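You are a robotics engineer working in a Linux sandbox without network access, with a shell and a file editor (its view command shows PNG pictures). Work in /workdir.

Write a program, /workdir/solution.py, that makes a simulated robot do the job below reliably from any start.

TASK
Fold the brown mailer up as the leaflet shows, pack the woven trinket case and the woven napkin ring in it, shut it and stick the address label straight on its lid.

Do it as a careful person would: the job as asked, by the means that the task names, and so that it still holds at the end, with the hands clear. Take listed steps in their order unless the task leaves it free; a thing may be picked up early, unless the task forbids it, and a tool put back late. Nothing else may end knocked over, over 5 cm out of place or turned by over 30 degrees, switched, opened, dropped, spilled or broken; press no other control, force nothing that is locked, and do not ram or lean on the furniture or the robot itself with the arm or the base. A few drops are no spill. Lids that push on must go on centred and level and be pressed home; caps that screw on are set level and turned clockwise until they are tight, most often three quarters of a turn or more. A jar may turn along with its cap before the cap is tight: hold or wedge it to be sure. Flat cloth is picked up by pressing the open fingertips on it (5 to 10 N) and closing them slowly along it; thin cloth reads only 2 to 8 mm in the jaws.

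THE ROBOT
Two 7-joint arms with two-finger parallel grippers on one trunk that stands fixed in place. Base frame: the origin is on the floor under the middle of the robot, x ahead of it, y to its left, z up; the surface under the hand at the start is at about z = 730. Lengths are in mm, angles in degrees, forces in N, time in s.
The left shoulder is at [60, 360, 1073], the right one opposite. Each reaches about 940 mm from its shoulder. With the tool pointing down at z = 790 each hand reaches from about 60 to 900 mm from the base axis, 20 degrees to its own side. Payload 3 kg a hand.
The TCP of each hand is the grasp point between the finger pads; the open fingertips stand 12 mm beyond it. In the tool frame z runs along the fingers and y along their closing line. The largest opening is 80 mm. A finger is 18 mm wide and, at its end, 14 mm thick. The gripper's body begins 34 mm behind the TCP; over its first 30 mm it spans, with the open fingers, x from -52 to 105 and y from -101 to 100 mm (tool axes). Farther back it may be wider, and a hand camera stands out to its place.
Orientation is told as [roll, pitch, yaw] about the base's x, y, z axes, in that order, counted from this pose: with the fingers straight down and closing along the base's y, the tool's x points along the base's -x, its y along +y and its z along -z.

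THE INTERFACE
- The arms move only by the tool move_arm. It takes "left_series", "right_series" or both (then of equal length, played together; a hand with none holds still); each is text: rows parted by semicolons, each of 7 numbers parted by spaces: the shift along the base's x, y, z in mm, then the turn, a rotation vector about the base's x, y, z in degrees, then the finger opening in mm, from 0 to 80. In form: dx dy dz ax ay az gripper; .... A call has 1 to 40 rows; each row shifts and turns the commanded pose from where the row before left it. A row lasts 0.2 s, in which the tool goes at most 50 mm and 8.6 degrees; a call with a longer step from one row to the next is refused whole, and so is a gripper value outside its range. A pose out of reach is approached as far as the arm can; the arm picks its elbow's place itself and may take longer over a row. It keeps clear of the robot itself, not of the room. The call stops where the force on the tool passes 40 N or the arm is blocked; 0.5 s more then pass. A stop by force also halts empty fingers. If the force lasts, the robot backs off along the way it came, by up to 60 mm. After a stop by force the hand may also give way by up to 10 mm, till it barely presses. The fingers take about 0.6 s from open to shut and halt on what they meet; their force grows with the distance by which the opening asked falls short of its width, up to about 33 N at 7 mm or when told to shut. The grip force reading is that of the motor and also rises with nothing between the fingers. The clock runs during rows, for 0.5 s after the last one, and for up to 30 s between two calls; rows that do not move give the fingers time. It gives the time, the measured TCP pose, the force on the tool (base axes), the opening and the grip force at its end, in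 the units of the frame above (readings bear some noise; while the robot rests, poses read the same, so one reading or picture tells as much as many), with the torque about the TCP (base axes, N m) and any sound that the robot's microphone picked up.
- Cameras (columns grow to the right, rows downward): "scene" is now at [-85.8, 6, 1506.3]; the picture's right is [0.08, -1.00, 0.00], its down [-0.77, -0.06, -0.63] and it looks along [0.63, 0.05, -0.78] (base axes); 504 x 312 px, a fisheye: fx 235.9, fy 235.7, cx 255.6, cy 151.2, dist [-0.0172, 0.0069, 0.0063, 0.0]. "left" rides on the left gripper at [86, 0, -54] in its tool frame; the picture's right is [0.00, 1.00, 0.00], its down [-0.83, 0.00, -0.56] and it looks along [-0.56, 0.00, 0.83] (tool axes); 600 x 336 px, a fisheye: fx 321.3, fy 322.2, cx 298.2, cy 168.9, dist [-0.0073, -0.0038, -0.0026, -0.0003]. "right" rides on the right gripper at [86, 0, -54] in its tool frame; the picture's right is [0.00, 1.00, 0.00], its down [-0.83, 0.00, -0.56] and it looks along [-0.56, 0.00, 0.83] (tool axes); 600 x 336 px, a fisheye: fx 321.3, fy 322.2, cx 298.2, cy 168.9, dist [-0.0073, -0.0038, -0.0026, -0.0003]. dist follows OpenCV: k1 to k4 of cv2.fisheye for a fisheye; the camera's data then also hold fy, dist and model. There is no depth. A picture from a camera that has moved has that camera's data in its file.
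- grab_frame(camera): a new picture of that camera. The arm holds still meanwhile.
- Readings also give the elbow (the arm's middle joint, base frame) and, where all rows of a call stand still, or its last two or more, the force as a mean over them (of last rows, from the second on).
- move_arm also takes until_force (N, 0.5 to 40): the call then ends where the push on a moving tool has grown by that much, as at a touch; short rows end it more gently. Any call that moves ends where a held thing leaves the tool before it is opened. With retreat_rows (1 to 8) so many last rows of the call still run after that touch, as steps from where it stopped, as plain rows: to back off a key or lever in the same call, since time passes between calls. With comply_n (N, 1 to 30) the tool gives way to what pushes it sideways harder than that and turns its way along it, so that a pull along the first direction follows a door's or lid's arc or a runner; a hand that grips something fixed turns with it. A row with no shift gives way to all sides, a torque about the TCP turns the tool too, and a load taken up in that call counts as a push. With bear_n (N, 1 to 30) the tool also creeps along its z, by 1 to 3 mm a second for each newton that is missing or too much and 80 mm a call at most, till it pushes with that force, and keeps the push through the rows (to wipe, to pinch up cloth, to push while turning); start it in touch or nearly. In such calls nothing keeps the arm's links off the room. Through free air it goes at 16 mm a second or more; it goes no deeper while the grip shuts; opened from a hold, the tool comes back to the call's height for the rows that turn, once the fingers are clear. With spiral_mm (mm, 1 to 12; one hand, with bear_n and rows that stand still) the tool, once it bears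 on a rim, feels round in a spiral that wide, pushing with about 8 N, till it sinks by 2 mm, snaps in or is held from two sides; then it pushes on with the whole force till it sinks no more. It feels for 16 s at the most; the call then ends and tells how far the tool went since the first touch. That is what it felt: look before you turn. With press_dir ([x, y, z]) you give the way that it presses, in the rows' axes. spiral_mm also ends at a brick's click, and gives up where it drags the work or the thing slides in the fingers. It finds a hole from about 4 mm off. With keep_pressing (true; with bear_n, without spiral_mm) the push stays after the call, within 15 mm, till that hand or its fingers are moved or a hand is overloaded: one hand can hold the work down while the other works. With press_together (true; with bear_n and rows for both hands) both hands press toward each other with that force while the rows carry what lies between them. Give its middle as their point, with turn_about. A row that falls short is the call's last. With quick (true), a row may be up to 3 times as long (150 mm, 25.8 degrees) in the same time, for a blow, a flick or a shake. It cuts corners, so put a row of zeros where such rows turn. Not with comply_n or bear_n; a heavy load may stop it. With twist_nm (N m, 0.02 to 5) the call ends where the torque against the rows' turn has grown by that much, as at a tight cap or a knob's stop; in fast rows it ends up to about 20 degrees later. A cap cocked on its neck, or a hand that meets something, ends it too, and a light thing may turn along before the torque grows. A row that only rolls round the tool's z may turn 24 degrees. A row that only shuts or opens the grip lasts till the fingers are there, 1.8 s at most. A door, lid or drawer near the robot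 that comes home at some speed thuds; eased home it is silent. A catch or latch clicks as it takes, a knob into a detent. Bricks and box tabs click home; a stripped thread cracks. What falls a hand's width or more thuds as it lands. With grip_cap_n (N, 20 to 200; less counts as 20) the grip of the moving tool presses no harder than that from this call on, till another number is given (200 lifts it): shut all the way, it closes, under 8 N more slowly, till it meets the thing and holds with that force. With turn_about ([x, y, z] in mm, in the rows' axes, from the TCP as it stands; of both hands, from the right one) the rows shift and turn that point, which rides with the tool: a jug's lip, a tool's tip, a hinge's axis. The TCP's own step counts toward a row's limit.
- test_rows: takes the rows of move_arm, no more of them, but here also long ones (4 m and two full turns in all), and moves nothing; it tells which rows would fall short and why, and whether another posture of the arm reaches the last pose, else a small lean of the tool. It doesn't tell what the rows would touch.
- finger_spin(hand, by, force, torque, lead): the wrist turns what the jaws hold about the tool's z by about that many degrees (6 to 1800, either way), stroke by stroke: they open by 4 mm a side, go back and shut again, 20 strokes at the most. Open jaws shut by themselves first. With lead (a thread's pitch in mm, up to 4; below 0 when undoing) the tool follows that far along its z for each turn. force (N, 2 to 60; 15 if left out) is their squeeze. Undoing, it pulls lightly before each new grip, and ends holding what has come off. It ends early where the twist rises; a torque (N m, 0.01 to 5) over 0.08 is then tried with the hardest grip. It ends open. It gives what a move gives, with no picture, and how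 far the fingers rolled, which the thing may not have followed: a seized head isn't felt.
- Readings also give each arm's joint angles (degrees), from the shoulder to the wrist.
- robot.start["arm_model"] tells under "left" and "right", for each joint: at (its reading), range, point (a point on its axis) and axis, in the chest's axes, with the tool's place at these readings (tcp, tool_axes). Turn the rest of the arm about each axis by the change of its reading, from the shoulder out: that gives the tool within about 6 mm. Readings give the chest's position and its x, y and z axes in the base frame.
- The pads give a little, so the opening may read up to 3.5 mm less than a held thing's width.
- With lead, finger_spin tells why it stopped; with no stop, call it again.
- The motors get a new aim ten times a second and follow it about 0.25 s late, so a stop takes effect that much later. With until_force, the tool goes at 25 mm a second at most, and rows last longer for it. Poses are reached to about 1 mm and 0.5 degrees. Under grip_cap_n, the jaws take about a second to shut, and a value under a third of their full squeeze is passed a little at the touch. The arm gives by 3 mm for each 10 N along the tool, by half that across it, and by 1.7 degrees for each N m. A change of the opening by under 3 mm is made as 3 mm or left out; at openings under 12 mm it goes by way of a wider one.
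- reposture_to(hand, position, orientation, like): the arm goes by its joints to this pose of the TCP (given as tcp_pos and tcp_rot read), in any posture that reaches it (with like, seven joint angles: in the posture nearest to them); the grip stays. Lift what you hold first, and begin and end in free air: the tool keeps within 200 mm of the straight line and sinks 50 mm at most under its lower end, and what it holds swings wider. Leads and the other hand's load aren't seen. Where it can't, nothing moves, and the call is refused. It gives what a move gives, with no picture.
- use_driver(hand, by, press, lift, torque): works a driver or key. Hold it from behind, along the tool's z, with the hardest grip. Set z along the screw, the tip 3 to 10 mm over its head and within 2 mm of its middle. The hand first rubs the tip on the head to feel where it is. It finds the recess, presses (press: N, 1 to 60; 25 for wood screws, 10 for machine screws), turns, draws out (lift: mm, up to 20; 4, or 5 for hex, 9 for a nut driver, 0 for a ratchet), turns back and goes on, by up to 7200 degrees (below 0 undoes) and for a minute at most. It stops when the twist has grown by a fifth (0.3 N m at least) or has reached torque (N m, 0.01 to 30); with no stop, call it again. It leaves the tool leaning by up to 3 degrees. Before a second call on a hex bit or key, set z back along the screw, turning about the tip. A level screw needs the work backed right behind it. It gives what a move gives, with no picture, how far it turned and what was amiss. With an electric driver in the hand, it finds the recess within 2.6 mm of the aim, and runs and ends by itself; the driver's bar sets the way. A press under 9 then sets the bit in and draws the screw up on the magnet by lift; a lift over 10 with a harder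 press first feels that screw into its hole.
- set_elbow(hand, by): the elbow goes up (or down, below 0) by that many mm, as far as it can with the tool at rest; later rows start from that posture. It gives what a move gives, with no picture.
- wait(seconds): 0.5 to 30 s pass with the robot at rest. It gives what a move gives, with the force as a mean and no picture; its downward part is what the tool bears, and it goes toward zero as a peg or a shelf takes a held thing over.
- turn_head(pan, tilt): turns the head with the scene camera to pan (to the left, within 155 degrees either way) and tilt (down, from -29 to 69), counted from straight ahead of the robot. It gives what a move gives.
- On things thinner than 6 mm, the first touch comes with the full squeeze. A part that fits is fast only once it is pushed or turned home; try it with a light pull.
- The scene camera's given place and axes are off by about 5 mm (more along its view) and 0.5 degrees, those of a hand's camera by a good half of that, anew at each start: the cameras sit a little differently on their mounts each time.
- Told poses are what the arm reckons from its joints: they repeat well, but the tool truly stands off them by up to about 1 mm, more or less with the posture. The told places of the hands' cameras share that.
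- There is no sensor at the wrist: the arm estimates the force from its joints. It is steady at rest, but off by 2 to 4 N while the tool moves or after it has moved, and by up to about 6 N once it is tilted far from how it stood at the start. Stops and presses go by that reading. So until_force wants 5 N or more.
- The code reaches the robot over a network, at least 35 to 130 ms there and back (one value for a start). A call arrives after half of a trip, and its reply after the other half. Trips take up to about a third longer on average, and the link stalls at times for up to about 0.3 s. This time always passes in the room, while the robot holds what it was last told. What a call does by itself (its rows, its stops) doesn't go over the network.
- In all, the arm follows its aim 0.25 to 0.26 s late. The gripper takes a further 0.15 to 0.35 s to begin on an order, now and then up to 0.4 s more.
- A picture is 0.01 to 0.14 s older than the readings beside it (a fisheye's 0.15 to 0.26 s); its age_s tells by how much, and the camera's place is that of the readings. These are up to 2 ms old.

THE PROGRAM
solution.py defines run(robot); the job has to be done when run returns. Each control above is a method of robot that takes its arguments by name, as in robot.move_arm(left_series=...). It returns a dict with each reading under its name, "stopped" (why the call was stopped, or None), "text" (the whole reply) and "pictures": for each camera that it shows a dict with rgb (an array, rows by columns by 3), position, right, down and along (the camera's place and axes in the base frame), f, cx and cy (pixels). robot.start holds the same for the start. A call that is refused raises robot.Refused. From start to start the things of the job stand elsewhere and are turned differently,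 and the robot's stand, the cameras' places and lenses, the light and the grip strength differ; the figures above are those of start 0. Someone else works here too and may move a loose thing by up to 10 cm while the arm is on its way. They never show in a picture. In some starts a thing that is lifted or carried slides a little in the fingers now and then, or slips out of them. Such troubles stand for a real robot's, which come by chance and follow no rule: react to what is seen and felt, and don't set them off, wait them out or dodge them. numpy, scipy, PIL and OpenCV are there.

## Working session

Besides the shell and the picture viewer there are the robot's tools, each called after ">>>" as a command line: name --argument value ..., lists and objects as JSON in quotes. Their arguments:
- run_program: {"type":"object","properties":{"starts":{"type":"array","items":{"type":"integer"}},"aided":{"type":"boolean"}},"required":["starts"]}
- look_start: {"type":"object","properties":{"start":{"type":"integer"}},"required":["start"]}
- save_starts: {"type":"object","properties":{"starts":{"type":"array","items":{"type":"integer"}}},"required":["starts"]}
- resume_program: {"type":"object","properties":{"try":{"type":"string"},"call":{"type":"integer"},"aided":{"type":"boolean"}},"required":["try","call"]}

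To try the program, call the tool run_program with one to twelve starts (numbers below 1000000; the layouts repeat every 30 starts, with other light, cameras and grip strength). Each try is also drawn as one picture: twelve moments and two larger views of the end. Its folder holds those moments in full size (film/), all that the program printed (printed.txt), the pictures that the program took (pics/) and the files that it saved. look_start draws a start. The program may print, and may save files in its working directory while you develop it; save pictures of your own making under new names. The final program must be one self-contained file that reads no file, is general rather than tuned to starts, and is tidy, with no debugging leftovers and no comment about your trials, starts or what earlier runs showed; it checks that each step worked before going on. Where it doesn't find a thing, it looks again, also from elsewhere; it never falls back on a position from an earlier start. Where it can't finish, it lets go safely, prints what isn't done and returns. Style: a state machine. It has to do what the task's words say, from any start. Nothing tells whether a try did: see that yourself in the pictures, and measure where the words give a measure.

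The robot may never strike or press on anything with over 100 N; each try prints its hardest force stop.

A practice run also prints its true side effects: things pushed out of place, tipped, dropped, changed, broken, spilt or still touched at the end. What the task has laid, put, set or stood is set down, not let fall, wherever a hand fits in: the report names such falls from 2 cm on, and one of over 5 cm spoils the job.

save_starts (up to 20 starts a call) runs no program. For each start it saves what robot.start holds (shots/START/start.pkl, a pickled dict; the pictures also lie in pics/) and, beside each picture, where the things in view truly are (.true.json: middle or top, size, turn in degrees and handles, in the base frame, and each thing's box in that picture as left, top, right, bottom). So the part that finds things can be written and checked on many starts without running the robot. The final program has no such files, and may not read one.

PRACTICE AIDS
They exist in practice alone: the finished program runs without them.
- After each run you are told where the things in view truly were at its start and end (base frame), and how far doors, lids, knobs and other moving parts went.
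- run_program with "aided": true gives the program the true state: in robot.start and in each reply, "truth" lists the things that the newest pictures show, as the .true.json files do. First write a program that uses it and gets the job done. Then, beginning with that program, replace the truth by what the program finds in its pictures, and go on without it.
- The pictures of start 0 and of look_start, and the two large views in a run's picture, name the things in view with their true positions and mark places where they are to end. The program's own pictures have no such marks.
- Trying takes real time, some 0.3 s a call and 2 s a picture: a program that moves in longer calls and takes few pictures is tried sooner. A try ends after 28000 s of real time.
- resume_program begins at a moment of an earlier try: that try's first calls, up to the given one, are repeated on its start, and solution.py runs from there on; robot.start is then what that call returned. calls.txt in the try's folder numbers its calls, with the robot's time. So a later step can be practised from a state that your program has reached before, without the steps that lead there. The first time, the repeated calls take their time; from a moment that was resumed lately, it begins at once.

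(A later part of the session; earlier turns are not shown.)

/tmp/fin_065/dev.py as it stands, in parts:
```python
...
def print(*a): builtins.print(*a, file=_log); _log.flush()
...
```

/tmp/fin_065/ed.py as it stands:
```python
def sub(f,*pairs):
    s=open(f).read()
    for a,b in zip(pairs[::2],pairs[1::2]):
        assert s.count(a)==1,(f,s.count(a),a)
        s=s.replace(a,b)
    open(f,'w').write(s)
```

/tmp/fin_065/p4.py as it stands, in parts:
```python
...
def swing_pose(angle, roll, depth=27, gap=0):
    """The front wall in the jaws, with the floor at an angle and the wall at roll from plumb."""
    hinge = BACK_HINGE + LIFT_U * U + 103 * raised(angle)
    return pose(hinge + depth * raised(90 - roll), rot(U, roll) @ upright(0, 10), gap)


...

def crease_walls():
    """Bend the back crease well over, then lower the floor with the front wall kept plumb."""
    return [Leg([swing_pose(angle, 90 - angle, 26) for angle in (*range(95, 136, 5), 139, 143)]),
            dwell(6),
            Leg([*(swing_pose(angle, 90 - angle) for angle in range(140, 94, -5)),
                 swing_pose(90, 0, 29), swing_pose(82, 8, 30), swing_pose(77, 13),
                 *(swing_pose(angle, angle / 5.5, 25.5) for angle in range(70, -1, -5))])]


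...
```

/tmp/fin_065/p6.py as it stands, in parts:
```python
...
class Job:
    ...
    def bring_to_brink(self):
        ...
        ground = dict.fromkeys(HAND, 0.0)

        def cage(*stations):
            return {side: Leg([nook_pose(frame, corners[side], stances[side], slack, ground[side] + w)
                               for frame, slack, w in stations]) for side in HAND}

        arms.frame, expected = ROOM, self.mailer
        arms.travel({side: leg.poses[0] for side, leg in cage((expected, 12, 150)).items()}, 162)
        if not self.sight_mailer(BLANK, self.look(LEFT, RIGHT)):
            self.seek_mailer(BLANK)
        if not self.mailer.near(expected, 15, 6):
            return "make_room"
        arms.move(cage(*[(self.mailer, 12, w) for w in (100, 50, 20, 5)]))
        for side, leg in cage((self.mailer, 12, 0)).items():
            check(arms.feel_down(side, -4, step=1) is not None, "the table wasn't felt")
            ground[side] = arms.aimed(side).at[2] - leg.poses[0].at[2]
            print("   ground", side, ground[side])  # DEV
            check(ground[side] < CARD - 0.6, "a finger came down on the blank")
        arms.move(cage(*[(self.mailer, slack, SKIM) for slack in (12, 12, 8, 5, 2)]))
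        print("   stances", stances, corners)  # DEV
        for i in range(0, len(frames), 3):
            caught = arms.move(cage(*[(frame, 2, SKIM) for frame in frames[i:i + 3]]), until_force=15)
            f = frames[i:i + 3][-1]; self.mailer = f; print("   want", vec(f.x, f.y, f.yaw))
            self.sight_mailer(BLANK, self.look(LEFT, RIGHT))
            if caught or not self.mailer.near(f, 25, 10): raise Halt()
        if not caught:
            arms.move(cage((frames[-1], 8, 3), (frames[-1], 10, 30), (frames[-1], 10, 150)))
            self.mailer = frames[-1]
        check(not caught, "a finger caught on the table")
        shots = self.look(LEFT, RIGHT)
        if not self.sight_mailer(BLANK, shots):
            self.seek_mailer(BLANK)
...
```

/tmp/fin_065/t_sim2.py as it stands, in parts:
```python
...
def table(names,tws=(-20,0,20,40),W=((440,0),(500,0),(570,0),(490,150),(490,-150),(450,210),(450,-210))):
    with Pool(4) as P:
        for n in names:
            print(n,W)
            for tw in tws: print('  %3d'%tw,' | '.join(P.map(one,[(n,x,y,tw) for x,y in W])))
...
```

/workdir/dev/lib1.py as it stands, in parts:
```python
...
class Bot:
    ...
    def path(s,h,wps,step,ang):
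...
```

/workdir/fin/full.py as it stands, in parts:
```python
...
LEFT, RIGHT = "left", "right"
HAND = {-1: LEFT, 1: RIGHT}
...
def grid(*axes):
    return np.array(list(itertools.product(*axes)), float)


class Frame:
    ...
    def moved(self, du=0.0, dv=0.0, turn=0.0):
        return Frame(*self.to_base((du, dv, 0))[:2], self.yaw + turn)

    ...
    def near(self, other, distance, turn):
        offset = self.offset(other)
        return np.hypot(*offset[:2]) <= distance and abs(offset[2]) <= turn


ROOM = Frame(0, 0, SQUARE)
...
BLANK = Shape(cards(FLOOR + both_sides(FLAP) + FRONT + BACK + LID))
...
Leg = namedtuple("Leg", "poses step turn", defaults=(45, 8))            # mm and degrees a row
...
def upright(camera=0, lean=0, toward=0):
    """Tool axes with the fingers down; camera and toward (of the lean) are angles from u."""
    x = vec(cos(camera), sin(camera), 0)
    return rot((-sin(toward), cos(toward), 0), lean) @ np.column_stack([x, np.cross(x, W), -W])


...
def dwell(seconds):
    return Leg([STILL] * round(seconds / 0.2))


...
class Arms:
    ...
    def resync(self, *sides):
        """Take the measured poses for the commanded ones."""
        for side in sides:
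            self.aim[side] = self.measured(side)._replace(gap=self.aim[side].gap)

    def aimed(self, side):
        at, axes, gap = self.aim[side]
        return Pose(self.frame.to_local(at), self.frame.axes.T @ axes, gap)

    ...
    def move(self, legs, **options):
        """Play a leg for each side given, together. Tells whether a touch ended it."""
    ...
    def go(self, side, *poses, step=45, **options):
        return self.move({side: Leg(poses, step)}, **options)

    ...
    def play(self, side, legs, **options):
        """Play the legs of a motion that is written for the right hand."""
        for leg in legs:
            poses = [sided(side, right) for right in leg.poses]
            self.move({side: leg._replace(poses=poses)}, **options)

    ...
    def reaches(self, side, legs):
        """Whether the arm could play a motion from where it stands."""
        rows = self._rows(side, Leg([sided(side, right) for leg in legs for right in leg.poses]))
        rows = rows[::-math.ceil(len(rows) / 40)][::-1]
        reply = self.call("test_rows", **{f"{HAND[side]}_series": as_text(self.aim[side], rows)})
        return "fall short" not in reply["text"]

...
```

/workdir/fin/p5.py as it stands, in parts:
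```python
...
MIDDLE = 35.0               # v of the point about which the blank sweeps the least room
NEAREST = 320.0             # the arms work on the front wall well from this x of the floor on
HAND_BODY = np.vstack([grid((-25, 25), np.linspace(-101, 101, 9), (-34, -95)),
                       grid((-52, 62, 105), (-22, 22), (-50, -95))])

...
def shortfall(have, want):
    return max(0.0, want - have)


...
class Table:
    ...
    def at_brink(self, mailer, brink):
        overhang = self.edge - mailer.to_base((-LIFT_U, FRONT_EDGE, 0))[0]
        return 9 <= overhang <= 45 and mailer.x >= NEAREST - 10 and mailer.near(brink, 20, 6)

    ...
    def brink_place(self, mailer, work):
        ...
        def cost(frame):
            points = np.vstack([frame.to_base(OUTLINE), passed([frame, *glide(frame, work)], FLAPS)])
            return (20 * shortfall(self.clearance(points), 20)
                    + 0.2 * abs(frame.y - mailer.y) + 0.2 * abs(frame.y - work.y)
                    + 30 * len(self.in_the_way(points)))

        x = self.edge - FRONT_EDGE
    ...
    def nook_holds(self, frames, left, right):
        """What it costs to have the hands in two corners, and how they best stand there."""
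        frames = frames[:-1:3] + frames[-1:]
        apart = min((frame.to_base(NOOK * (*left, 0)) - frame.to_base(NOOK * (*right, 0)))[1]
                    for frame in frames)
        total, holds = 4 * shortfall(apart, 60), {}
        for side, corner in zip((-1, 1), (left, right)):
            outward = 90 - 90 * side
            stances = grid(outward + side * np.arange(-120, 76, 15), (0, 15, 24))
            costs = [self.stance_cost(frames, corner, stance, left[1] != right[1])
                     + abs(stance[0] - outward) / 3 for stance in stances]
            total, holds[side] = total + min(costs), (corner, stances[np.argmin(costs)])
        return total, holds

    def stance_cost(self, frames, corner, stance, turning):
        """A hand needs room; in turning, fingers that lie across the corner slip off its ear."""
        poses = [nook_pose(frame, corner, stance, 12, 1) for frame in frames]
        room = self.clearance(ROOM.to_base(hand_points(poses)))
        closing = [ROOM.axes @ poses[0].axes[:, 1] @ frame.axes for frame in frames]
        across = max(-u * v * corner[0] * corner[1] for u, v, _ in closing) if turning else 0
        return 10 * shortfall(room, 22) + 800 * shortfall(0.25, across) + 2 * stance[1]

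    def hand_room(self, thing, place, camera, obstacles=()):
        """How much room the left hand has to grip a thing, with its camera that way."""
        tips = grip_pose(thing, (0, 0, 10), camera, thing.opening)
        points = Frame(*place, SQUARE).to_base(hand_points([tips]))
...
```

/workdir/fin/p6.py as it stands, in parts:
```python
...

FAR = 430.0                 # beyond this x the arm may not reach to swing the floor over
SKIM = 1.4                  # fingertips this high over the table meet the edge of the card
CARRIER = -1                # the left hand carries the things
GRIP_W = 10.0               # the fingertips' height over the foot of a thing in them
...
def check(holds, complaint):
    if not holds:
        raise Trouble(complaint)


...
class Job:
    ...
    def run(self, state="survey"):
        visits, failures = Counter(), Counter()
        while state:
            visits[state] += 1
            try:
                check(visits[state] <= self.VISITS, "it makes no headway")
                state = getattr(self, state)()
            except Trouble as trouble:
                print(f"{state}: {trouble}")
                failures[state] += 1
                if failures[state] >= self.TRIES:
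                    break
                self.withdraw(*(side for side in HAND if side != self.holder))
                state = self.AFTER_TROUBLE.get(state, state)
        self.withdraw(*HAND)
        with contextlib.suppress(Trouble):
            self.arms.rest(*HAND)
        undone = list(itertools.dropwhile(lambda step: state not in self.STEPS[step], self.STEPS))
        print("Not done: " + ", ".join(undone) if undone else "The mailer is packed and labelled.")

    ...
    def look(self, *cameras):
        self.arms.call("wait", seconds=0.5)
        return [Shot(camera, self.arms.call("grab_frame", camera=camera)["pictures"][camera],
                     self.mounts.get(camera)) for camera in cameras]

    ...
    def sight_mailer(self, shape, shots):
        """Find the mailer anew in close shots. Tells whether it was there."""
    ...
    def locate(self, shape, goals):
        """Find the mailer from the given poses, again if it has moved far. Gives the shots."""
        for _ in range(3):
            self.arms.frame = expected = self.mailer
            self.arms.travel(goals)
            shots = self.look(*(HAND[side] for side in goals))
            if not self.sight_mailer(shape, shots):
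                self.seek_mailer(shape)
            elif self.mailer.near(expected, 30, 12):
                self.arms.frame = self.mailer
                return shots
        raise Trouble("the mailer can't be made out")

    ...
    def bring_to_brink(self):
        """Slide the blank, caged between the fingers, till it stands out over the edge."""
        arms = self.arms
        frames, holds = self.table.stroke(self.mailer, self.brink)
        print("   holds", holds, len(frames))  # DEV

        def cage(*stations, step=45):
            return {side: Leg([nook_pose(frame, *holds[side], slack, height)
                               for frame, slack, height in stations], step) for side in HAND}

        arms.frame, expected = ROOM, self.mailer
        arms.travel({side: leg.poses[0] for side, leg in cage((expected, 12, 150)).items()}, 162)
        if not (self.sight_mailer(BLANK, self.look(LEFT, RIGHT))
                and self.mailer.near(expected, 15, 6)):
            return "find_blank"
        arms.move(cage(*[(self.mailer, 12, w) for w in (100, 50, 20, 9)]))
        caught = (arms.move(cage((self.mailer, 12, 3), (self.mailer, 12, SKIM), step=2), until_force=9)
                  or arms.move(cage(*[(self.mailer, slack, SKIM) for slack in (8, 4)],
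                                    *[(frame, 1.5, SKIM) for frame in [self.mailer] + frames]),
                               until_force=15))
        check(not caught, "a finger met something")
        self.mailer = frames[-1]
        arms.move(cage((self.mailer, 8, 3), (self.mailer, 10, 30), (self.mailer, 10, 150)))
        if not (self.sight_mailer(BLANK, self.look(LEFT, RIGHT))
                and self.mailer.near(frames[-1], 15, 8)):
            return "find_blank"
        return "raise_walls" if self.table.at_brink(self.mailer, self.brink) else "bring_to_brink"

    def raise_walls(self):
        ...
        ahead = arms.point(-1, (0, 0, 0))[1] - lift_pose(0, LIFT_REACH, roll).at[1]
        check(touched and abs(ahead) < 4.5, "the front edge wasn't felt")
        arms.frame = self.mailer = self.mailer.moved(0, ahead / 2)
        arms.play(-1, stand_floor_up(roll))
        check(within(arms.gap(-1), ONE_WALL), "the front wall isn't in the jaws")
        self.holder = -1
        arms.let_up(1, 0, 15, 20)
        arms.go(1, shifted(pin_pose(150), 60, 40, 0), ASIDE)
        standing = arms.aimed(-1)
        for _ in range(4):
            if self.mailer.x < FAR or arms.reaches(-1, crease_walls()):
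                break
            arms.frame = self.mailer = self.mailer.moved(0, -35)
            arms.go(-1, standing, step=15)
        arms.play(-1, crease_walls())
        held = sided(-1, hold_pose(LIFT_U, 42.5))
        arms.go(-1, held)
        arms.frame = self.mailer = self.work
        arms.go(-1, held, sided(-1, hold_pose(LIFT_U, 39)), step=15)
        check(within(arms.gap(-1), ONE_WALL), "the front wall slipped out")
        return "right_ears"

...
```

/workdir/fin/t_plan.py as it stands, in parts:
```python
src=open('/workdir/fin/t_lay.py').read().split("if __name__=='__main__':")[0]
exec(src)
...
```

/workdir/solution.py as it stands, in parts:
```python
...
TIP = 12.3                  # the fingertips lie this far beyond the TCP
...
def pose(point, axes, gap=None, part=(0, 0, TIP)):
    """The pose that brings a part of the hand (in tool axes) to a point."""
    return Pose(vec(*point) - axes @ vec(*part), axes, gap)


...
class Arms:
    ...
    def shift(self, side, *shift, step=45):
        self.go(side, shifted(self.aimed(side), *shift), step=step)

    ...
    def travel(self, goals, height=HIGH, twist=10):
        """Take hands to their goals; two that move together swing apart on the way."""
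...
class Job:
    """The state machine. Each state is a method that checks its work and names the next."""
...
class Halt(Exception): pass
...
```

```bash
cd /workdir/fin && cat > /tmp/e1.py <<'EOF'
import sys; sys.path.insert(0,'/workdir/fin')
from ed import sub
sub('p6.py', '''FAR = 430.0                 # beyond this x the arm may not reach to swing the floor over
SKIM = 1.4                  # fingertips this high over the table meet the edge of the card
''', '',
'''        for _ in range(3):
            outer''', '''        for _ in range(3):
            outer''',
'''        if not (self.sight_mailer(BLANK, self.look(LEFT, RIGHT))
                and self.mailer.near(expected, 15, 6)):
            return "find_blank"
        arms.move(cage(*[(self.mailer, 12, w) for w in (100, 50, 20, 9)]))
        caught = (arms.move(cage((self.mailer, 12, 3), (self.mailer, 12, SKIM), step=2), until_force=9)
                  or arms.move(cage(*[(self.mailer, slack, SKIM) for slack in (8, 4)],
                                    *[(frame, 1.5, SKIM) for frame in [self.mailer] + frames]),
                               until_force=15))
        check(not caught, "a finger met something")
        self.mailer = frames[-1]
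        arms.move(cage((self.mailer, 8, 3), (self.mailer, 10, 30), (self.mailer, 10, 150)))
        if not (self.sight_mailer(BLANK, self.look(LEFT, RIGHT))
                and self.mailer.near(frames[-1], 15, 8)):
            return "find_blank"
        return "raise_walls" if self.table.at_brink(self.mailer, self.brink) else "bring_to_brink"
''', '''        if not self.sight_mailer(BLANK, self.look(LEFT, RIGHT)):
            return "find_blank"
        if not self.mailer.near(expected, 15, 6):
            return "make_room"
        arms.move(cage(*[(self.mailer, 12, w) for w in (100, 50, 20, 9)]))
        check(not arms.move(cage((self.mailer, 12, 2), step=2), until_force=9),
              "a finger met something")
        arms.move(cage(*[(self.mailer, slack, 2) for slack in (12, 12, 12, 12, 8, 4)],
                       *[(frame, 1.5, 2) for frame in [self.mailer] + frames]), bear_n=6)
        self.mailer = frames[-1]
        arms.resync(*HAND)
        arms.move(cage((self.mailer, 2, 5), (self.mailer, 10, 30), (self.mailer, 10, 150)))
        if not self.sight_mailer(BLANK, self.look(LEFT, RIGHT)):
            return "find_blank"
        return "raise_walls" if self.table.at_brink(self.mailer, self.brink) else "make_room"
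''',
'''        if not (self.sight_mailer(BLANK, self.look(LEFT, RIGHT))
                and self.mailer.near(expected, 6, 3)):
            return "find_blank"
''','''        check(self.sight_mailer(BLANK, self.look(LEFT, RIGHT)), "the blank can't be made out")
        if not self.mailer.near(expected, 6, 3):
            return "make_room"
''',
'''        standing = arms.aimed(-1)
        for _ in range(4):
            if self.mailer.x < FAR or arms.reaches(-1, crease_walls()):
                break
            arms.frame = self.mailer = self.mailer.moved(0, -35)
            arms.go(-1, standing, step=15)
        arms.play(-1, crease_walls())
''','''        standing, nearer = arms.aimed(-1), self.mailer.x - max(FAR, self.table.edge - 25)
        if nearer > 0 and not arms.reaches(-1, crease_walls(143)):
            arms.frame = self.mailer = self.mailer.moved(0, -nearer)
            arms.go(-1, standing, step=15)
        bend = next((bend for bend in (143, 137, 131) if arms.reaches(-1, crease_walls(bend))), 125)
        print("   bend", bend)  # DEV
        arms.play(-1, crease_walls(bend))
''',
'''            try:
                check(visits[state] <= self.VISITS, "it makes no headway")
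                state = getattr(self, state)()
''','''            try:
                state = getattr(self, state)()
''',
'''        while state:
''','''        while state and visits[state] < self.VISITS:
''')
sub('p4.py','''def crease_walls():
    """Bend the back crease well over, then lower the floor with the front wall kept plumb."""
    return [Leg([swing_pose(angle, 90 - angle, 26) for angle in (*range(95, 136, 5), 139, 143)]),
            dwell(6),
            Leg([*(swing_pose(angle, 90 - angle) for angle in range(140, 94, -5)),
''','''def crease_walls(bend):
    """Bend the back crease well over, then lower the floor with the front wall kept plumb."""
    return [Leg([swing_pose(angle, 90 - angle, 26) for angle in np.linspace(95, bend, 11)]),
            dwell(6),
            Leg([*(swing_pose(angle, 90 - angle) for angle in np.linspace(bend - 3, 95, 10)),
''')
sub('p5.py','''NEAREST = 320.0             # the arms work on the front wall well from this x of the floor on
''','''NEAREST = 320.0             # the arms work on the front wall well from this x of the floor on
FAR = 415.0                 # beyond this x the arm may not reach to swing the floor over
''',
'''                    + 0.2 * abs(frame.y - mailer.y) + 0.2 * abs(frame.y - work.y)
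''','''                    + 0.2 * abs(frame.y - mailer.y) + 0.2 * abs(frame.y - work.y)
                    + (0.2 if self.edge < FAR else 2) * shortfall(frame.y, 60)
''',
'''            outward = 90 - 90 * side
            stances = grid(outward + side * np.arange(-120, 76, 15), (0, 15, 24))
''','''            outward = 90 - 90 * side
            stances = grid(outward + side * np.arange(-150, 106, 15), (0, 15, 24))
''',
'''        across = max(-u * v * corner[0] * corner[1] for u, v, _ in closing) if turning else 0
        return 10 * shortfall(room, 22) + 800 * shortfall(0.25, across) + 2 * stance[1]
''','''        across = max(-u * v * corner[0] * corner[1] for u, v, _ in closing) if turning else 0
        inward = max((-(ROOM.axes @ upright(stance[0])[:, 0] @ frame.axes)[:2] * corner).max()
                     for frame in frames)
        return (10 * shortfall(room, 22) + 800 * shortfall(0.25, across)
                + stance[1] * (2 + 20 * shortfall(0.35, inward)))
''')
EOF
cat ed.py; python3 /tmp/e1.py; python3 t_plan.py 2>&1 | cut -c1-330
```

```text
def sub(f,*pairs):
    s=open(f).read()
    for a,b in zip(pairs[::2],pairs[1::2]):
        assert s.count(a)==1,(f,s.count(a),a)
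        s=s.replace(a,b)
    open(f,'w').write(s)
import 0.0 23608 265
 0 work 462 0 c31 brink 421 0 D5 c41 h134/71 [180   0]/[0 0] a0.10 B4 c50 h134/31 [180   0]/[30  0] a0.00 0.8 0.7
 1 work 447 60 c21 brink 421 60 D10 c23 h68/23 [150   0]/[-45   0] a0.24 D11 c13 h25/33 [225   0]/[45  0] a0.01 D11 c32 h95/23 [150   0]/[-45   0] a0.25 D11 c44 h41/43 [180   0]/[0 0] a0.00 B4 c63 h144/81 [180   0]/[0 0] a0.00 1.1 4.1
 2 work 495 210 c31 brink 320 60 D10 c27 h26/27 [180   0]/[15 24] a0.25 B4 c33 h120/26 [180   0]/[0 0] a0.00 1.1 1.2
 3 work 510 135 c21 brink 320 60 B10 c33 h111/19 [180   0]/[-15   0] a0.00 1.0 0.2
 4 work 495 30 c30 brink 327 -60 B7 c32 h107/47 [180   0]/[0 0] a0.00 0.9 0.1
 5 work 497 150 c32 brink 411 60 B8 c41 h78/34 [180   0]/[15  0] a0.00 1.0 0.1
 6 work 501 105 c24 brink 415 60 B9 c-1 h56/30 [180   0]/[-30   0] a0.00 0.8 0.1
 7 work 499 105 c27 brink 473 60 D9 c26 h116/102 [180   0]/[0 0] a0.05 B4 c34 h116/37 [180   0]/[0 0] a0.00 0.7 1.1
 8 work 495 135 c25 brink 369 60 D8 c30 h52/27 [180   0]/[0 0] a0.00 B4 c60 h141/69 [180   0]/[0 0] a0.00 1.0 0.9
 9 work 493 165 c24 brink 407 60 B7 c29 h167/19 [180   0]/[0 0] a0.00 0.9 0.1
10 work 495 150 c32 brink 320 60 B13 c33 h103/16 [180   0]/[15 24] a0.00 1.0 0.2
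11 work 503 165 c29 brink 417 60 B12 c0 h98/19 [180   0]/[-15  24] a0.00 0.9 0.1
12 work 506 150 c25 brink 405 60 D4 c56 h51/43 [165   0]/[-15   0] a0.02 D11 c30 h58/55 [210   0]/[30  0] a0.25 D11 c42 h76/27 [180   0]/[0 0] a0.00 B4 c85 h167/48 [180   0]/[0 0] a0.00 1.1 2.8
13 work 447 15 c20 brink 421 30 D9 c24 h30/40 [240   0]/[0 0] a0.05 D5 c31 h62/7 [165   0]/[75 24] a0.24 D4 c10 h109/24 [135   0]/[60 24] a0.01 D11 c5 h141/39 [210   0]/[-75   0] a0.25 B4 c5 h144/31 [180   0]/[-75   0] a0.00 1.2 3.8
14 work 495 165 c31 brink 377 60 B11 c26 h144/9 [180   0]/[15 24] a0.00 0.9 0.1
15 work 495 165 c23 brink 363 60 D5 c21 h27/42 [240   0]/[0 0] a0.29 D10 c40 h39/27 [210   0]/[30  0] a0.21 D4 c49 h27/23 [165   0]/[-15  24] a0.01 D9 c20 h45/9 [135   0]/[60 24] a0.24 D9 c31 h112/36 [210   0]/[30  0] a0.12 B4 c73 h154/50 [180   0]/[0 0] a0.00 1.4 4.3
16 work 443 -15 c18 brink 417 0 B3 c40 h178/22 [180   0]/[0 0] a0.00 0.5 0.1
17 work 510 210 c22 brink 359 60 B8 c3 h46/23 [180   0]/[-120    0] a0.00 1.0 0.1
18 work 480 195 c20 brink 377 60 D11 c25 h73/27 [195   0]/[15  0] a0.19 D10 c16 h27/9 [135   0]/[60 24] a0.32 D10 c23 h79/27 [210   0]/[-90   0] a0.17 B4 c66 h154/22 [180   0]/[-105    0] a0.00 1.0 2.8
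19 work 495 105 c23 brink 373 60 B12 c38 h105/48 [180   0]/[0 0] a0.00 0.9 0.1
20 work 446 60 c26 brink 405 60 B9 c43 h74/48 [180   0]/[0 0] a0.00 0.7 0.1
21 work 495 105 c32 brink 409 60 D9 c34 h28/41 [210   0]/[0 0] a-0.41 D9 c26 h102/48 [225   0]/[45  0] a0.22 D5 c21 h60/41 [195   0]/[15  0] a0.10 D11 c30 h43/24 [150   0]/[-45   0] a0.25 D11 c22 h27/27 [180   0]/[0 0] a0.00 B4 c31 h183/109 [180   0]/[0 0] a0.00 1.1 4.5
22 work 435 225 c23 brink 363 60 B6 c37 h163/21 [180   0]/[45 24] a0.00 0.9 0.1
23 work 495 210 c20 brink 371 60 B8 c26 h171/27 [180   0]/[ 0 24] a0.00 0.9 0.1
24 work 577 45 c30 brink 551 45 D8 c27 h121/60 [195   0]/[15  0] a0.05 B4 c44 h125/78 [180   0]/[0 0] a0.00 0.3 0.8
25 work 435 120 c21 brink 320 60 B5 c29 h85/61 [180   0]/[0 0] a0.00 0.8 0.1
26 work 433 0 c40 brink 407 0 B13 c10 h129/28 [180   0]/[30  0] a0.00 0.7 0.2
27 work 494 135 c20 brink 423 60 D4 c28 h73/29 [180   0]/[-45   0] a0.25 D11 c31 h32/83 [225   0]/[45  0] a0.01 D11 c34 h41/32 [180   0]/[0 0] a0.00 B4 c50 h132/26 [180   0]/[0 0] a0.00 1.0 2.6
28 work 495 120 c29 brink 320 60 D11 c29 h23/28 [225   0]/[45  0] a0.03 D11 c48 h48/27 [180   0]/[0 0] a0.00 B4 c33 h120/91 [180   0]/[0 0] a0.00 1.0 1.8
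29 work 495 210 c29 brink 320 60 B10 c33 h97/24 [180   0]/[60 24] a0.00 0.9 0.1
```

```bash
cd /workdir/fin && ./mk "" 1
```

```text
(no output)
```

>>> run_program --starts '[13,18,24,22]' --aided true

```text
start 13: the program ran to its end; ended at 162 s after 99 calls; force stops 4, the hardest at 40 N; side effects: none; picture: runs/068_start13/film.png
truly, at the start (base frame, mm): brown mailer middle [552.0, 26.0, 731.0], turned 3.0 degrees; woven trinket case middle [578.0, 342.0, 741.0], turned -22.0 degrees; brown mailer inside top [552.0, 30.0, 733.0], turned 3.0 degrees; woven napkin ring middle [394.0, 310.0, 740.0], turned -106.0 degrees; address label middle [665.0, -166.0, 805.0], turned -93.0 degrees; brown mailer tuck flap middle [538.0, 259.0, 731.0], turned to -0.0 degrees (shut 90.0, open 0.0); brown mailer lid middle [542.0, 184.0, 731.0], turned to -0.0 degrees (shut 90.0, open 0.0); brown mailer left lid wing middle [440.0, 178.0, 731.0], turned to 0.0 degrees (shut 90.0, open 0.0); brown mailer right lid wing middle [645.0, 191.0, 731.0], turned to 0.0 degrees (shut 90.0, open 0.0); brown mailer front wall middle [557.0, -54.0, 731.0], turned to 0.0 degrees (shut 90.0, open 0.0); brown mailer back wall middle [547.0, 106.0, 731.0], turned to -0.0 degrees (shut 90.0, open 0.0); label feeder middle [708.0, -168.0, 767.0], turned -93.0 degrees; brown mailer left front ear middle [444.0, -59.0, 731.0], turned to -0.0 degrees (shut 90.0, open 0.0); brown mailer right front ear middle [669.0, -46.0, 731.0], turned to -0.0 degrees (shut 90.0, open 0.0); brown mailer left back ear middle [435.0, 97.0, 731.0], turned to 0.0 degrees (shut 90.0, open 0.0); brown mailer right back ear middle [659.0, 111.0, 731.0], turned to 0.0 degrees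 (shut 90.0, open 0.0)
truly, at the end (base frame, mm): brown mailer middle [552.0, 26.0, 731.0], turned 3.0 degrees; woven trinket case middle [589.0, 380.0, 741.0], turned -21.0 degrees; brown mailer inside top [552.0, 30.0, 733.0], turned 3.0 degrees; woven napkin ring middle [412.0, 419.0, 740.0], turned -98.0 degrees; address label middle [665.0, -166.0, 805.0], turned -93.0 degrees; brown mailer tuck flap middle [538.0, 259.0, 731.0], turned to -0.0 degrees (shut 90.0, open 0.0); brown mailer lid middle [542.0, 184.0, 731.0], turned to -0.0 degrees (shut 90.0, open 0.0); brown mailer left lid wing middle [440.0, 178.0, 731.0], turned to 0.0 degrees (shut 90.0, open 0.0); brown mailer right lid wing middle [645.0, 191.0, 731.0], turned to 0.0 degrees (shut 90.0, open 0.0); label feeder middle [708.0, -168.0, 767.0], turned -93.0 degrees; brown mailer back wall middle [547.0, 106.0, 731.0], turned to -0.0 degrees (shut 90.0, open 0.0)
truly, parts that move: brown mailer tuck flap turns from 90 (shut) to 0 (open) degrees: -0 at the start, -0 to -0 on the way, -0 at the end; brown mailer lid turns from 90 (shut) to 0 (open) degrees: -0 at the start, -0 to -0 on the way, -0 at the end; brown mailer left lid wing turns from 90 (shut) to 0 (open) degrees: 0 at the start, 0 to 0 on the way, 0 at the end; brown mailer right lid wing turns from 90 (shut) to 0 (open) degrees: 0 at the start, 0 to 0 on the way, 0 at the end; brown mailer front wall turns from 90 (shut) to 0 (open) degrees: 0 at the start, 0 to 0 on the way, 0 at the end; brown mailer back wall turns from 90 (shut) to 0 (open) degrees: -0 at the start, -0 to -0 on the way, -0 at the end; brown mailer left front ear turns from 90 (shut) to 0 (open) degrees: -0 at the start, -0 to -0 on the way, -0 at the end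; brown mailer right front ear turns from 90 (shut) to 0 (open) degrees: -0 at the start, -0 to -0 on the way, -0 at the end

start 18: the program ran to its end; ended at 154 s after 91 calls; force stops 4, the hardest at 40 N; side effects: none; picture: runs/068_start18/film.png
truly, at the start (base frame, mm): brown mailer middle [432.0, -3.0, 731.0], turned 26.0 degrees; woven trinket case middle [529.0, 282.0, 741.0], turned 152.0 degrees; brown mailer inside top [430.0, 0.0, 733.0], turned 26.0 degrees; woven napkin ring middle [748.0, 223.0, 740.0], turned 14.0 degrees; address label middle [561.0, -226.0, 805.0], turned -121.0 degrees; label feeder middle [598.0, -248.0, 767.0], turned -121.0 degrees; brown mailer front wall middle [467.0, -75.0, 731.0], turned to 0.0 degrees (shut 90.0, open 0.0); brown mailer right front ear middle [568.0, -24.0, 731.0], turned to -0.0 degrees (shut 90.0, open 0.0); brown mailer left front ear middle [366.0, -124.0, 731.0], turned to -0.0 degrees (shut 90.0, open 0.0); brown mailer right lid wing middle [453.0, 185.0, 731.0], turned to 0.0 degrees (shut 90.0, open 0.0); brown mailer right outer wall middle [541.0, 51.0, 731.0], turned to -0.0 degrees (shut 90.0, open 0.0); brown mailer right back ear middle [498.0, 117.0, 731.0], turned to 0.0 degrees (shut 90.0, open 0.0); brown mailer left outer wall middle [323.0, -57.0, 731.0], turned to -0.0 degrees (shut 90.0, open 0.0); brown mailer right wall top middle [570.0, 65.0, 731.0], turned to -0.0 degrees (shut 90.0, open 0.0); brown mailer right inner wall middle [598.0, 79.0, 731.0], turned to -0.0 degrees (shut 90.0, open 0.0); leaflet middle [848.0, -43.0, 863.0], turned -92.0 degrees
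truly, at the end (base frame, mm): brown mailer middle [434.0, -2.0, 732.0], turned 27.0 degrees; woven trinket case middle [641.0, 481.0, 741.0], turned 153.0 degrees; brown mailer inside top [432.0, 1.0, 733.0], turned 27.0 degrees; woven napkin ring middle [748.0, 223.0, 740.0], turned 14.0 degrees; address label middle [561.0, -226.0, 805.0], turned -121.0 degrees; label feeder middle [598.0, -248.0, 767.0], turned -121.0 degrees; brown mailer right lid wing middle [454.0, 186.0, 732.0], turned to 0.0 degrees (shut 90.0, open 0.0); brown mailer tuck flap middle [329.0, 206.0, 731.0], turned to 0.0 degrees (shut 90.0, open 0.0); brown mailer right back ear middle [499.0, 119.0, 732.0], turned to 0.0 degrees (shut 90.0, open 0.0); brown mailer lid middle [362.0, 139.0, 732.0], turned to -0.0 degrees (shut 90.0, open 0.0)
truly, parts that move: brown mailer front wall turns from 90 (shut) to 0 (open) degrees: 0 at the start, 0 to 0.1 on the way, 0.1 at the end; brown mailer right front ear turns from 90 (shut) to 0 (open) degrees: -0 at the start, -0 to -0 on the way, -0 at the end; brown mailer left front ear turns from 90 (shut) to 0 (open) degrees: -0 at the start, -0 to -0 on the way, 0 at the end; brown mailer right lid wing turns from 90 (shut) to 0 (open) degrees: 0 at the start, 0 to 0 on the way, 0 at the end; brown mailer right outer wall turns from 90 (shut) to 0 (open) degrees: -0 at the start, -0 to -0 on the way, -0 at the end; brown mailer right back ear turns from 90 (shut) to 0 (open) degrees: 0 at the start, 0 to 0 on the way, 0 at the end; brown mailer left outer wall turns from 90 (shut) to 0 (open) degrees: -0 at the start, -0 to -0 on the way, 0 at the end; brown mailer right wall top turns from 90 (shut) to 0 (open) degrees: -0 at the start, -0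 to -0 on the way, 0 at the end

start 24: the program ran to its end; ended at 154 s after 94 calls; force stops 4, the hardest at 40 N; side effects: none; picture: runs/068_start24/film.png
truly, at the start (base frame, mm): brown mailer middle [601.0, -61.0, 731.0], turned -72.0 degrees; woven trinket case middle [659.0, 304.0, 741.0], turned 60.0 degrees; brown mailer inside top [605.0, -60.0, 733.0], turned -72.0 degrees; woven napkin ring middle [707.0, 210.0, 740.0], turned 35.0 degrees; address label middle [755.0, -342.0, 805.0], turned -61.0 degrees; brown mailer right front ear middle [562.0, -193.0, 731.0], turned to -0.0 degrees (shut 90.0, open 0.0); brown mailer front wall middle [526.0, -86.0, 731.0], turned to 0.0 degrees (shut 90.0, open 0.0); brown mailer left inner wall middle [543.0, 114.0, 731.0], turned to -0.0 degrees (shut 90.0, open 0.0); brown mailer right outer wall middle [640.0, -177.0, 731.0], turned to -0.0 degrees (shut 90.0, open 0.0); brown mailer right wall top middle [650.0, -207.0, 731.0], turned to -0.0 degrees (shut 90.0, open 0.0); brown mailer right inner wall middle [660.0, -237.0, 731.0], turned to -0.0 degrees (shut 90.0, open 0.0); brown mailer left wall top middle [553.0, 85.0, 731.0], turned to -0.0 degrees (shut 90.0, open 0.0); brown mailer left back ear middle [640.0, 70.0, 731.0], turned to 0.0 degrees (shut 90.0, open 0.0); brown mailer left lid wing middle [720.0, 86.0, 731.0], turned to 0.0 degrees (shut 90.0, open 0.0); brown mailer left outer wall middle [563.0, 55.0, 731.0], turned to -0.0 degrees (shut 90.0, open 0.0); brown mailer right back ear middle [711.0, -143.0, 731.0], turned to 0.0 degrees (shut 90.0, open 0.0)
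truly, at the end (base frame, mm): brown mailer middle [599.0, -63.0, 732.0], turned -71.0 degrees; woven trinket case middle [718.0, 340.0, 741.0], turned 60.0 degrees; brown mailer inside top [603.0, -61.0, 733.0], turned -71.0 degrees; woven napkin ring middle [719.0, 400.0, 740.0], turned 37.0 degrees; address label middle [755.0, -342.0, 805.0], turned -61.0 degrees; brown mailer right inner wall middle [660.0, -237.0, 732.0], turned to -0.0 degrees (shut 90.0, open 0.0); brown mailer right front ear middle [562.0, -195.0, 732.0], turned to 0.0 degrees (shut 90.0, open 0.0); brown mailer right wall top middle [650.0, -208.0, 732.0], turned to -0.0 degrees (shut 90.0, open 0.0); label feeder middle [793.0, -321.0, 767.0], turned -61.0 degrees; brown mailer right outer wall middle [640.0, -178.0, 732.0], turned to 0.0 degrees (shut 90.0, open 0.0); brown mailer left inner wall middle [538.0, 112.0, 732.0], turned to 0.0 degrees (shut 90.0, open 0.0)
truly, parts that move: brown mailer right front ear turns from 90 (shut) to 0 (open) degrees: -0 at the start, -0 to -0 on the way, 0 at the end; brown mailer front wall turns from 90 (shut) to 0 (open) degrees: 0 at the start, 0 to 0 on the way, 0 at the end; brown mailer left inner wall turns from 90 (shut) to 0 (open) degrees: -0 at the start, -0 to -0 on the way, 0 at the end; brown mailer right outer wall turns from 90 (shut) to 0 (open) degrees: -0 at the start, -0 to -0 on the way, 0 at the end; brown mailer right wall top turns from 90 (shut) to 0 (open) degrees: -0 at the start, -0 to -0 on the way, -0 at the end; brown mailer right inner wall turns from 90 (shut) to 0 (open) degrees: -0 at the start, -0 to -0 on the way, -0 at the end; brown mailer left wall top turns from 90 (shut) to 0 (open) degrees: -0 at the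 start, -0 to -0 on the way, 0 at the end; brown mailer left back ear turns from 90 (shut) to 0 (open) degrees: 0 at the start, 0 to 0 on the way, 0 at the end

start 22: the program ran to its end; ended at 157 s after 101 calls; force stops 5, the hardest at 40 N; side effects: none; picture: runs/068_start22/film.png
truly, at the start (base frame, mm): brown mailer middle [379.0, 125.0, 731.0], turned -85.0 degrees; woven trinket case middle [579.0, 410.0, 741.0], turned -10.0 degrees; brown mailer inside top [383.0, 126.0, 733.0], turned -85.0 degrees; woven napkin ring middle [618.0, 302.0, 740.0], turned -169.0 degrees; address label middle [494.0, -205.0, 805.0], turned -109.0 degrees; brown mailer right back ear middle [466.0, 20.0, 731.0], turned to 0.0 degrees (shut 90.0, open 0.0); brown mailer right lid wing middle [545.0, 36.0, 731.0], turned to 0.0 degrees (shut 90.0, open 0.0); brown mailer right outer wall middle [388.0, 4.0, 731.0], turned to -0.0 degrees (shut 90.0, open 0.0); brown mailer right wall top middle [391.0, -28.0, 731.0], turned to -0.0 degrees (shut 90.0, open 0.0); brown mailer right inner wall middle [394.0, -59.0, 731.0], turned to -0.0 degrees (shut 90.0, open 0.0); brown mailer left inner wall middle [363.0, 310.0, 731.0], turned to -0.0 degrees (shut 90.0, open 0.0); brown mailer back wall middle [458.0, 132.0, 731.0], turned to -0.0 degrees (shut 90.0, open 0.0); brown mailer left wall top middle [366.0, 279.0, 731.0], turned to -0.0 degrees (shut 90.0, open 0.0); brown mailer lid middle [536.0, 138.0, 731.0], turned to -0.0 degrees (shut 90.0, open 0.0); brown mailer left back ear middle [448.0, 244.0, 731.0], turned to 0.0 degrees (shut 90.0, open 0.0); brown mailer left outer wall middle [369.0, 247.0, 731.0], turned to -0.0 degrees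 (shut 90.0, open 0.0)
truly, at the end (base frame, mm): brown mailer middle [360.0, 110.0, 732.0], turned -87.0 degrees; woven trinket case middle [579.0, 499.0, 741.0], turned -11.0 degrees; brown mailer inside top [364.0, 110.0, 733.0], turned -87.0 degrees; woven napkin ring middle [720.0, 358.0, 740.0], turned -166.0 degrees; address label middle [494.0, -205.0, 805.0], turned -109.0 degrees; label feeder middle [535.0, -218.0, 767.0], turned -109.0 degrees; brown mailer left lid wing middle [513.0, 221.0, 732.0], turned to 0.0 degrees (shut 90.0, open 0.0); brown mailer left inner wall middle [350.0, 294.0, 732.0], turned to 0.1 degrees (shut 90.0, open 0.0); brown mailer left back ear middle [433.0, 226.0, 732.0], turned to -0.0 degrees (shut 90.0, open 0.0); brown mailer left wall top middle [352.0, 263.0, 732.0], turned to 0.1 degrees (shut 90.0, open 0.0); brown mailer left outer wall middle [353.0, 231.0, 732.0], turned to -0.0 degrees (shut 90.0, open 0.0); brown mailer lid middle [519.0, 119.0, 732.0], turned to 0.0 degrees (shut 90.0, open 0.0); brown mailer tuck flap middle [593.0, 123.0, 732.0], turned to -0.0 degrees (shut 90.0, open 0.0); brown mailer left front ear middle [276.0, 217.0, 732.0], turned to 0.0 degrees (shut 90.0, open 0.0); brown mailer back wall middle [440.0, 114.0, 732.0], turned to -0.0 degrees (shut 90.0, open 0.0)
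truly, parts that move: brown mailer right back ear turns from 90 (shut) to 0 (open) degrees: 0 at the start, 0 to 0.1 on the way, 0.1 at the end; brown mailer right lid wing turns from 90 (shut) to 0 (open) degrees: 0 at the start, 0 to 0 on the way, 0 at the end; brown mailer right outer wall turns from 90 (shut) to 0 (open) degrees: -0 at the start, -0 to -0 on the way, 0 at the end; brown mailer right wall top turns from 90 (shut) to 0 (open) degrees: -0 at the start, -0 to -0 on the way, -0 at the end; brown mailer right inner wall turns from 90 (shut) to 0 (open) degrees: -0 at the start, -0 to -0 on the way, 0 at the end; brown mailer left inner wall turns from 90 (shut) to 0 (open) degrees: -0 at the start, -0 to 0.1 on the way, 0.1 at the end; brown mailer back wall turns from 90 (shut) to 0 (open) degrees: -0 at the start, -0 to -0 on the way, -0 at the end; brown mailer left wall top turns from 90 (shut) to 0 (open) degrees: -0 at the start, -0 to 0.1 on the way, 0.1 at the end
```

```bash
cd /workdir/fin && for s in 13 24 22; do grep -A9 -m1 "== bring_to_brink" ../runs/068_start$s/log.txt | sed 's/ J\[\[.*//' | cut -c1-330; grep "!!" ../runs/068_start$s/log.txt | grep -v touch | sed 's/ J\[\[.*//' | cut -c1-330; done
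```

```text
== bring_to_brink call 41 t58 cpu3 [-34   1  20 163   0  16 -13] [ 32  -4   5 138   1  46  36]
   holds {-1: (array([1., 1.]), array([240.,   0.])), 1: (array([-1., -1.]), array([0., 0.]))} 5
42 t63 bring_to_ l[-118,713,150] g0.0 F[0,0,0] r[58,393,149] g0.0 F[-1,-2,-1] |  
43 t64 untwist l[-119,713,150] g0.0 F[-1,-1,0] |  
   fit 46 BLANK ['left', 'right'] q0.77 [551.8  25.7   3.5] moved [-1.8 -1.5 -0.2] err [-0.3 -0.3  0.5]
47 t68 bring_to_ l[-118,711,9] g0.0 F[0,-1,1] r[59,391,9] g0.0 F[-2,-1,-2] |  
48 t69 bring_to_ l[-117.5,710.8,1.6] g0.0 F[0,0,3] r[59.0,390.9,1.3] g0.0 F[0,0,0] |  
49 t71 bring_to_ l[-114.7,709.1,0.4] g0.0 F[1,0,2] r[55.4,394.1,-0.1] g0.0 F[2,-3,4] |  !! stopped in row 7 (right hand): the force on the tool passed its limit at 40 N (the readings are from after the stop); the commanded pose is now the measured one 
bring_to_brink: stopped in row 7 (right hand): the force on the tool passed its limit at 40 N (the readings are from after the stop); the commanded pose is now the measured one
50 t74 withdraw l[-116,710,226] g0.0 F[0,-2,0] |  
49 t71 bring_to_ l[-114.7,709.1,0.4] g0.0 F[1,0,2] r[55.4,394.1,-0.1] g0.0 F[2,-3,4] |  !! stopped in row 7 (right hand): the force on the tool passed its limit at 40 N (the readings are from after the stop); the commanded pose is now the measured one 
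64 t98 bring_to_ l[-113.9,708.1,0.5] g0.0 F[0,0,2] r[55.8,396.5,-0.1] g9.9 F[1,-1,3] |  !! stopped in row 7 (right hand): the force on the tool passed its limit at 40 N (the readings are from after the stop); the commanded pose is now the measured one 
80 t125 bring_to_ l[-115.8,712.4,0.2] g0.0 F[0,-1,2] r[56.6,394.8,-0.1] g9.2 F[1,-2,0] |  !! stopped in row 6 (right hand): the force on the tool passed its limit at 40 N (the readings are from after the stop); the commanded pose is now the measured one 
95 t151 bring_to_ l[-117.5,712.4,0.1] g0.0 F[0,-1,2] r[58.8,392.8,-0.1] g1.4 F[-1,-1,-2] |  !! stopped in row 3 (right hand): the force on the tool passed its limit at 40 N (the readings are from after the stop); the commanded pose is now the measured one 
== bring_to_brink call 42 t61 cpu2 [ -6  37   0 101  -1  42  -5] [ 13   2   5 132   0  46  18]
   holds {-1: (array([-1.,  1.]), array([195.,   0.])), 1: (array([ 1., -1.]), array([15.,  0.]))} 10
43 t66 bring_to_ l[-117,625,151] g0.0 F[-1,0,0] r[237,571,149] g0.0 F[0,2,2] |  
   fit 46 BLANK ['left', 'right'] q0.73 [602.3 -60.7 -71.2] moved [1.3 2.1 0.5] err [0.1 1.3 0.8]
47 t69 bring_to_ l[-116,625,9] g0.0 F[1,1,1] r[238,577,9] g0.0 F[-1,1,3] |  
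48 t71 bring_to_ l[-116.0,625.9,2.1] g0.0 F[0,0,1] r[238.1,576.1,1.1] g0.0 F[-2,2,0] |  
49 t72 bring_to_ l[-115.9,625.9,0.3] g9.9 F[0,0,2] r[237.8,575.7,0.3] g0.0 F[-1,2,1] |  !! stopped in row 3 (left hand): the force on the tool passed its limit at 40 N (the readings are from after the stop); the commanded pose is now the measured one 
bring_to_brink: stopped in row 3 (left hand): the force on the tool passed its limit at 40 N (the readings are from after the stop); the commanded pose is now the measured one
50 t73 withdraw l[-116.0,625.7,0.3] g25.2 F[-1,0,1] |  
51 t76 withdraw l[-116,625,226] g25.2 F[-1,-1,-2] |  
49 t72 bring_to_ l[-115.9,625.9,0.3] g9.9 F[0,0,2] r[237.8,575.7,0.3] g0.0 F[-1,2,1] |  !! stopped in row 3 (left hand): the force on the tool passed its limit at 40 N (the readings are from after the stop); the commanded pose is now the measured one 
63 t96 bring_to_ l[-110.9,624.0,0.1] g0.0 F[0,-1,0] r[230.8,584.3,0.3] g0.0 F[-1,4,0] |  !! stopped in row 7 (right hand): the force on the tool passed its limit at 40 N (the readings are from after the stop); the commanded pose is now the measured one 
76 t119 bring_to_ l[-107.1,624.0,0.2] g8.2 F[0,0,-1] r[225.5,584.3,0.2] g0.0 F[-2,0,0] |  !! stopped in row 8 (left hand): the force on the tool passed its limit at 40 N (the readings are from after the stop); the commanded pose is now the measured one 
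90 t144 bring_to_ l[-112.7,619.9,0.1] g0.0 F[2,-1,-1] r[233.8,582.5,0.2] g1.7 F[0,2,2] |  !! stopped in row 7 (right hand): the force on the tool passed its limit at 40 N (the readings are from after the stop); the commanded pose is now the measured one 
== bring_to_brink call 42 t57 cpu3 [ -6  37   5 101  -4  42   0] [ 34   0   8 134   0  46  42]
   holds {-1: ((-1, 1), array([180.,   0.])), 1: ((1, 1), array([45., 24.]))} 7
43 t62 bring_to_ l[-294,446,150] g0.0 F[0,0,0] r[29,472,153] g0.0 F[0,1,0] |  
   fit 46 BLANK ['left', 'right'] q0.67 [379.1 125.3 -85.5] moved [ 2.8 -0.  -0.4] err [-0.3  0.2 -0.5]
47 t65 bring_to_ l[-290,447,8] g0.0 F[0,-1,0] r[34,472,12] g0.0 F[1,0,-1] |  
48 t67 bring_to_ l[-290.3,447.5,1.6] g0.0 F[1,0,0] r[32.7,471.7,5.3] g0.0 F[1,1,-2] |  
49 t69 bring_to_ l[-276.1,436.5,-0.1] g0.2 F[1,0,2] r[29.4,465.9,3.5] g0.0 F[0,2,-1] | mailer[378,122,732,-85,0] !! stopped in row 9 (left hand): the force on the tool passed its limit at 40 N (the readings are from after the stop); the commanded pose is now the measured one 
bring_to_brink: stopped in row 9 (left hand): the force on the tool passed its limit at 40 N (the readings are from after the stop); the commanded pose is now the measured one
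50 t72 withdraw l[-276,437,228] g0.0 F[-1,0,1] |  
51 t75 withdraw r[29,466,229] g0.0 F[1,3,-1] |  
49 t69 bring_to_ l[-276.1,436.5,-0.1] g0.2 F[1,0,2] r[29.4,465.9,3.5] g0.0 F[0,2,-1] | mailer[378,122,732,-85,0] !! stopped in row 9 (left hand): the force on the tool passed its limit at 40 N (the readings are from after the stop); the commanded pose is now the measured one 
64 t93 bring_to_ l[-283.8,443.4,0.2] g3.2 F[0,-1,0] r[37.3,472.3,3.6] g0.0 F[0,2,0] |  !! stopped in row 7 (left hand): the force on the tool passed its limit at 40 N (the readings are from after the stop); the commanded pose is now the measured one 
80 t120 bring_to_ l[-261.5,432.7,0.1] g9.9 F[1,0,2] r[39.8,455.1,3.6] g0.0 F[-1,-1,3] | mailer[361,110,731,-87,0] !! stopped in row 11 (left hand): the force on the tool passed its limit at 40 N (the readings are from after the stop); the commanded pose is now the measured one 
96 t146 bring_to_ l[-273.4,430.4,0.1] g9.8 F[0,-2,-1] r[53.8,289.8,1.6] g0.0 F[1,-1,2] |  !! stopped in row 3 (left hand): the force on the tool passed its limit at 40 N (the readings are from after the stop); the commanded pose is now the measured one 
97 t147 withdraw l[-272.8,431.2,0.0] g25.0 F[1,0,0] |  !! stopped in row 1 (right hand): the force on the tool passed its limit at 40 N (the readings are from after the stop); the commanded pose is now the measured one 
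```

```bash
cd /workdir/fin && ./mk "" 1 068_start24/state_42.pkl && cat >> ../solution.py <<'EOF'

def probe(self):
    arms=self.arms; arms.frame=ROOM
    arms.travel({1: pose((330,560,100),upright(0),0)})
    for gap,lean,force in ((13,0,6),(0,8,6),(13,8,6),(40,0,6),(0,24,6),(13,0,3),(0,3,6)):
        print('cfg',gap,lean,force)
        P=lambda u,v,w,t=0: pose((u,v,w),upright(t,-lean,t),gap,(-9,0,TIP))
        try:
            arms.go(1,P(330,560,30),P(330,560,9),P(330,560,9),P(330,560,9)); arms.go(1,P(330,560,2),step=2)
            arms.move({1:Leg([P(330,560,2)]*4+[P(430,560,2),P(430,660,2),P(330,560,2)],12)},bear_n=force)
        except Trouble as e: pass
        arms.resync(1); arms.shift(1,0,0,30); arms.resync(1)
    raise Halt()
Job.bring_to_brink=probe
EOF
```

```text
(no output)
```

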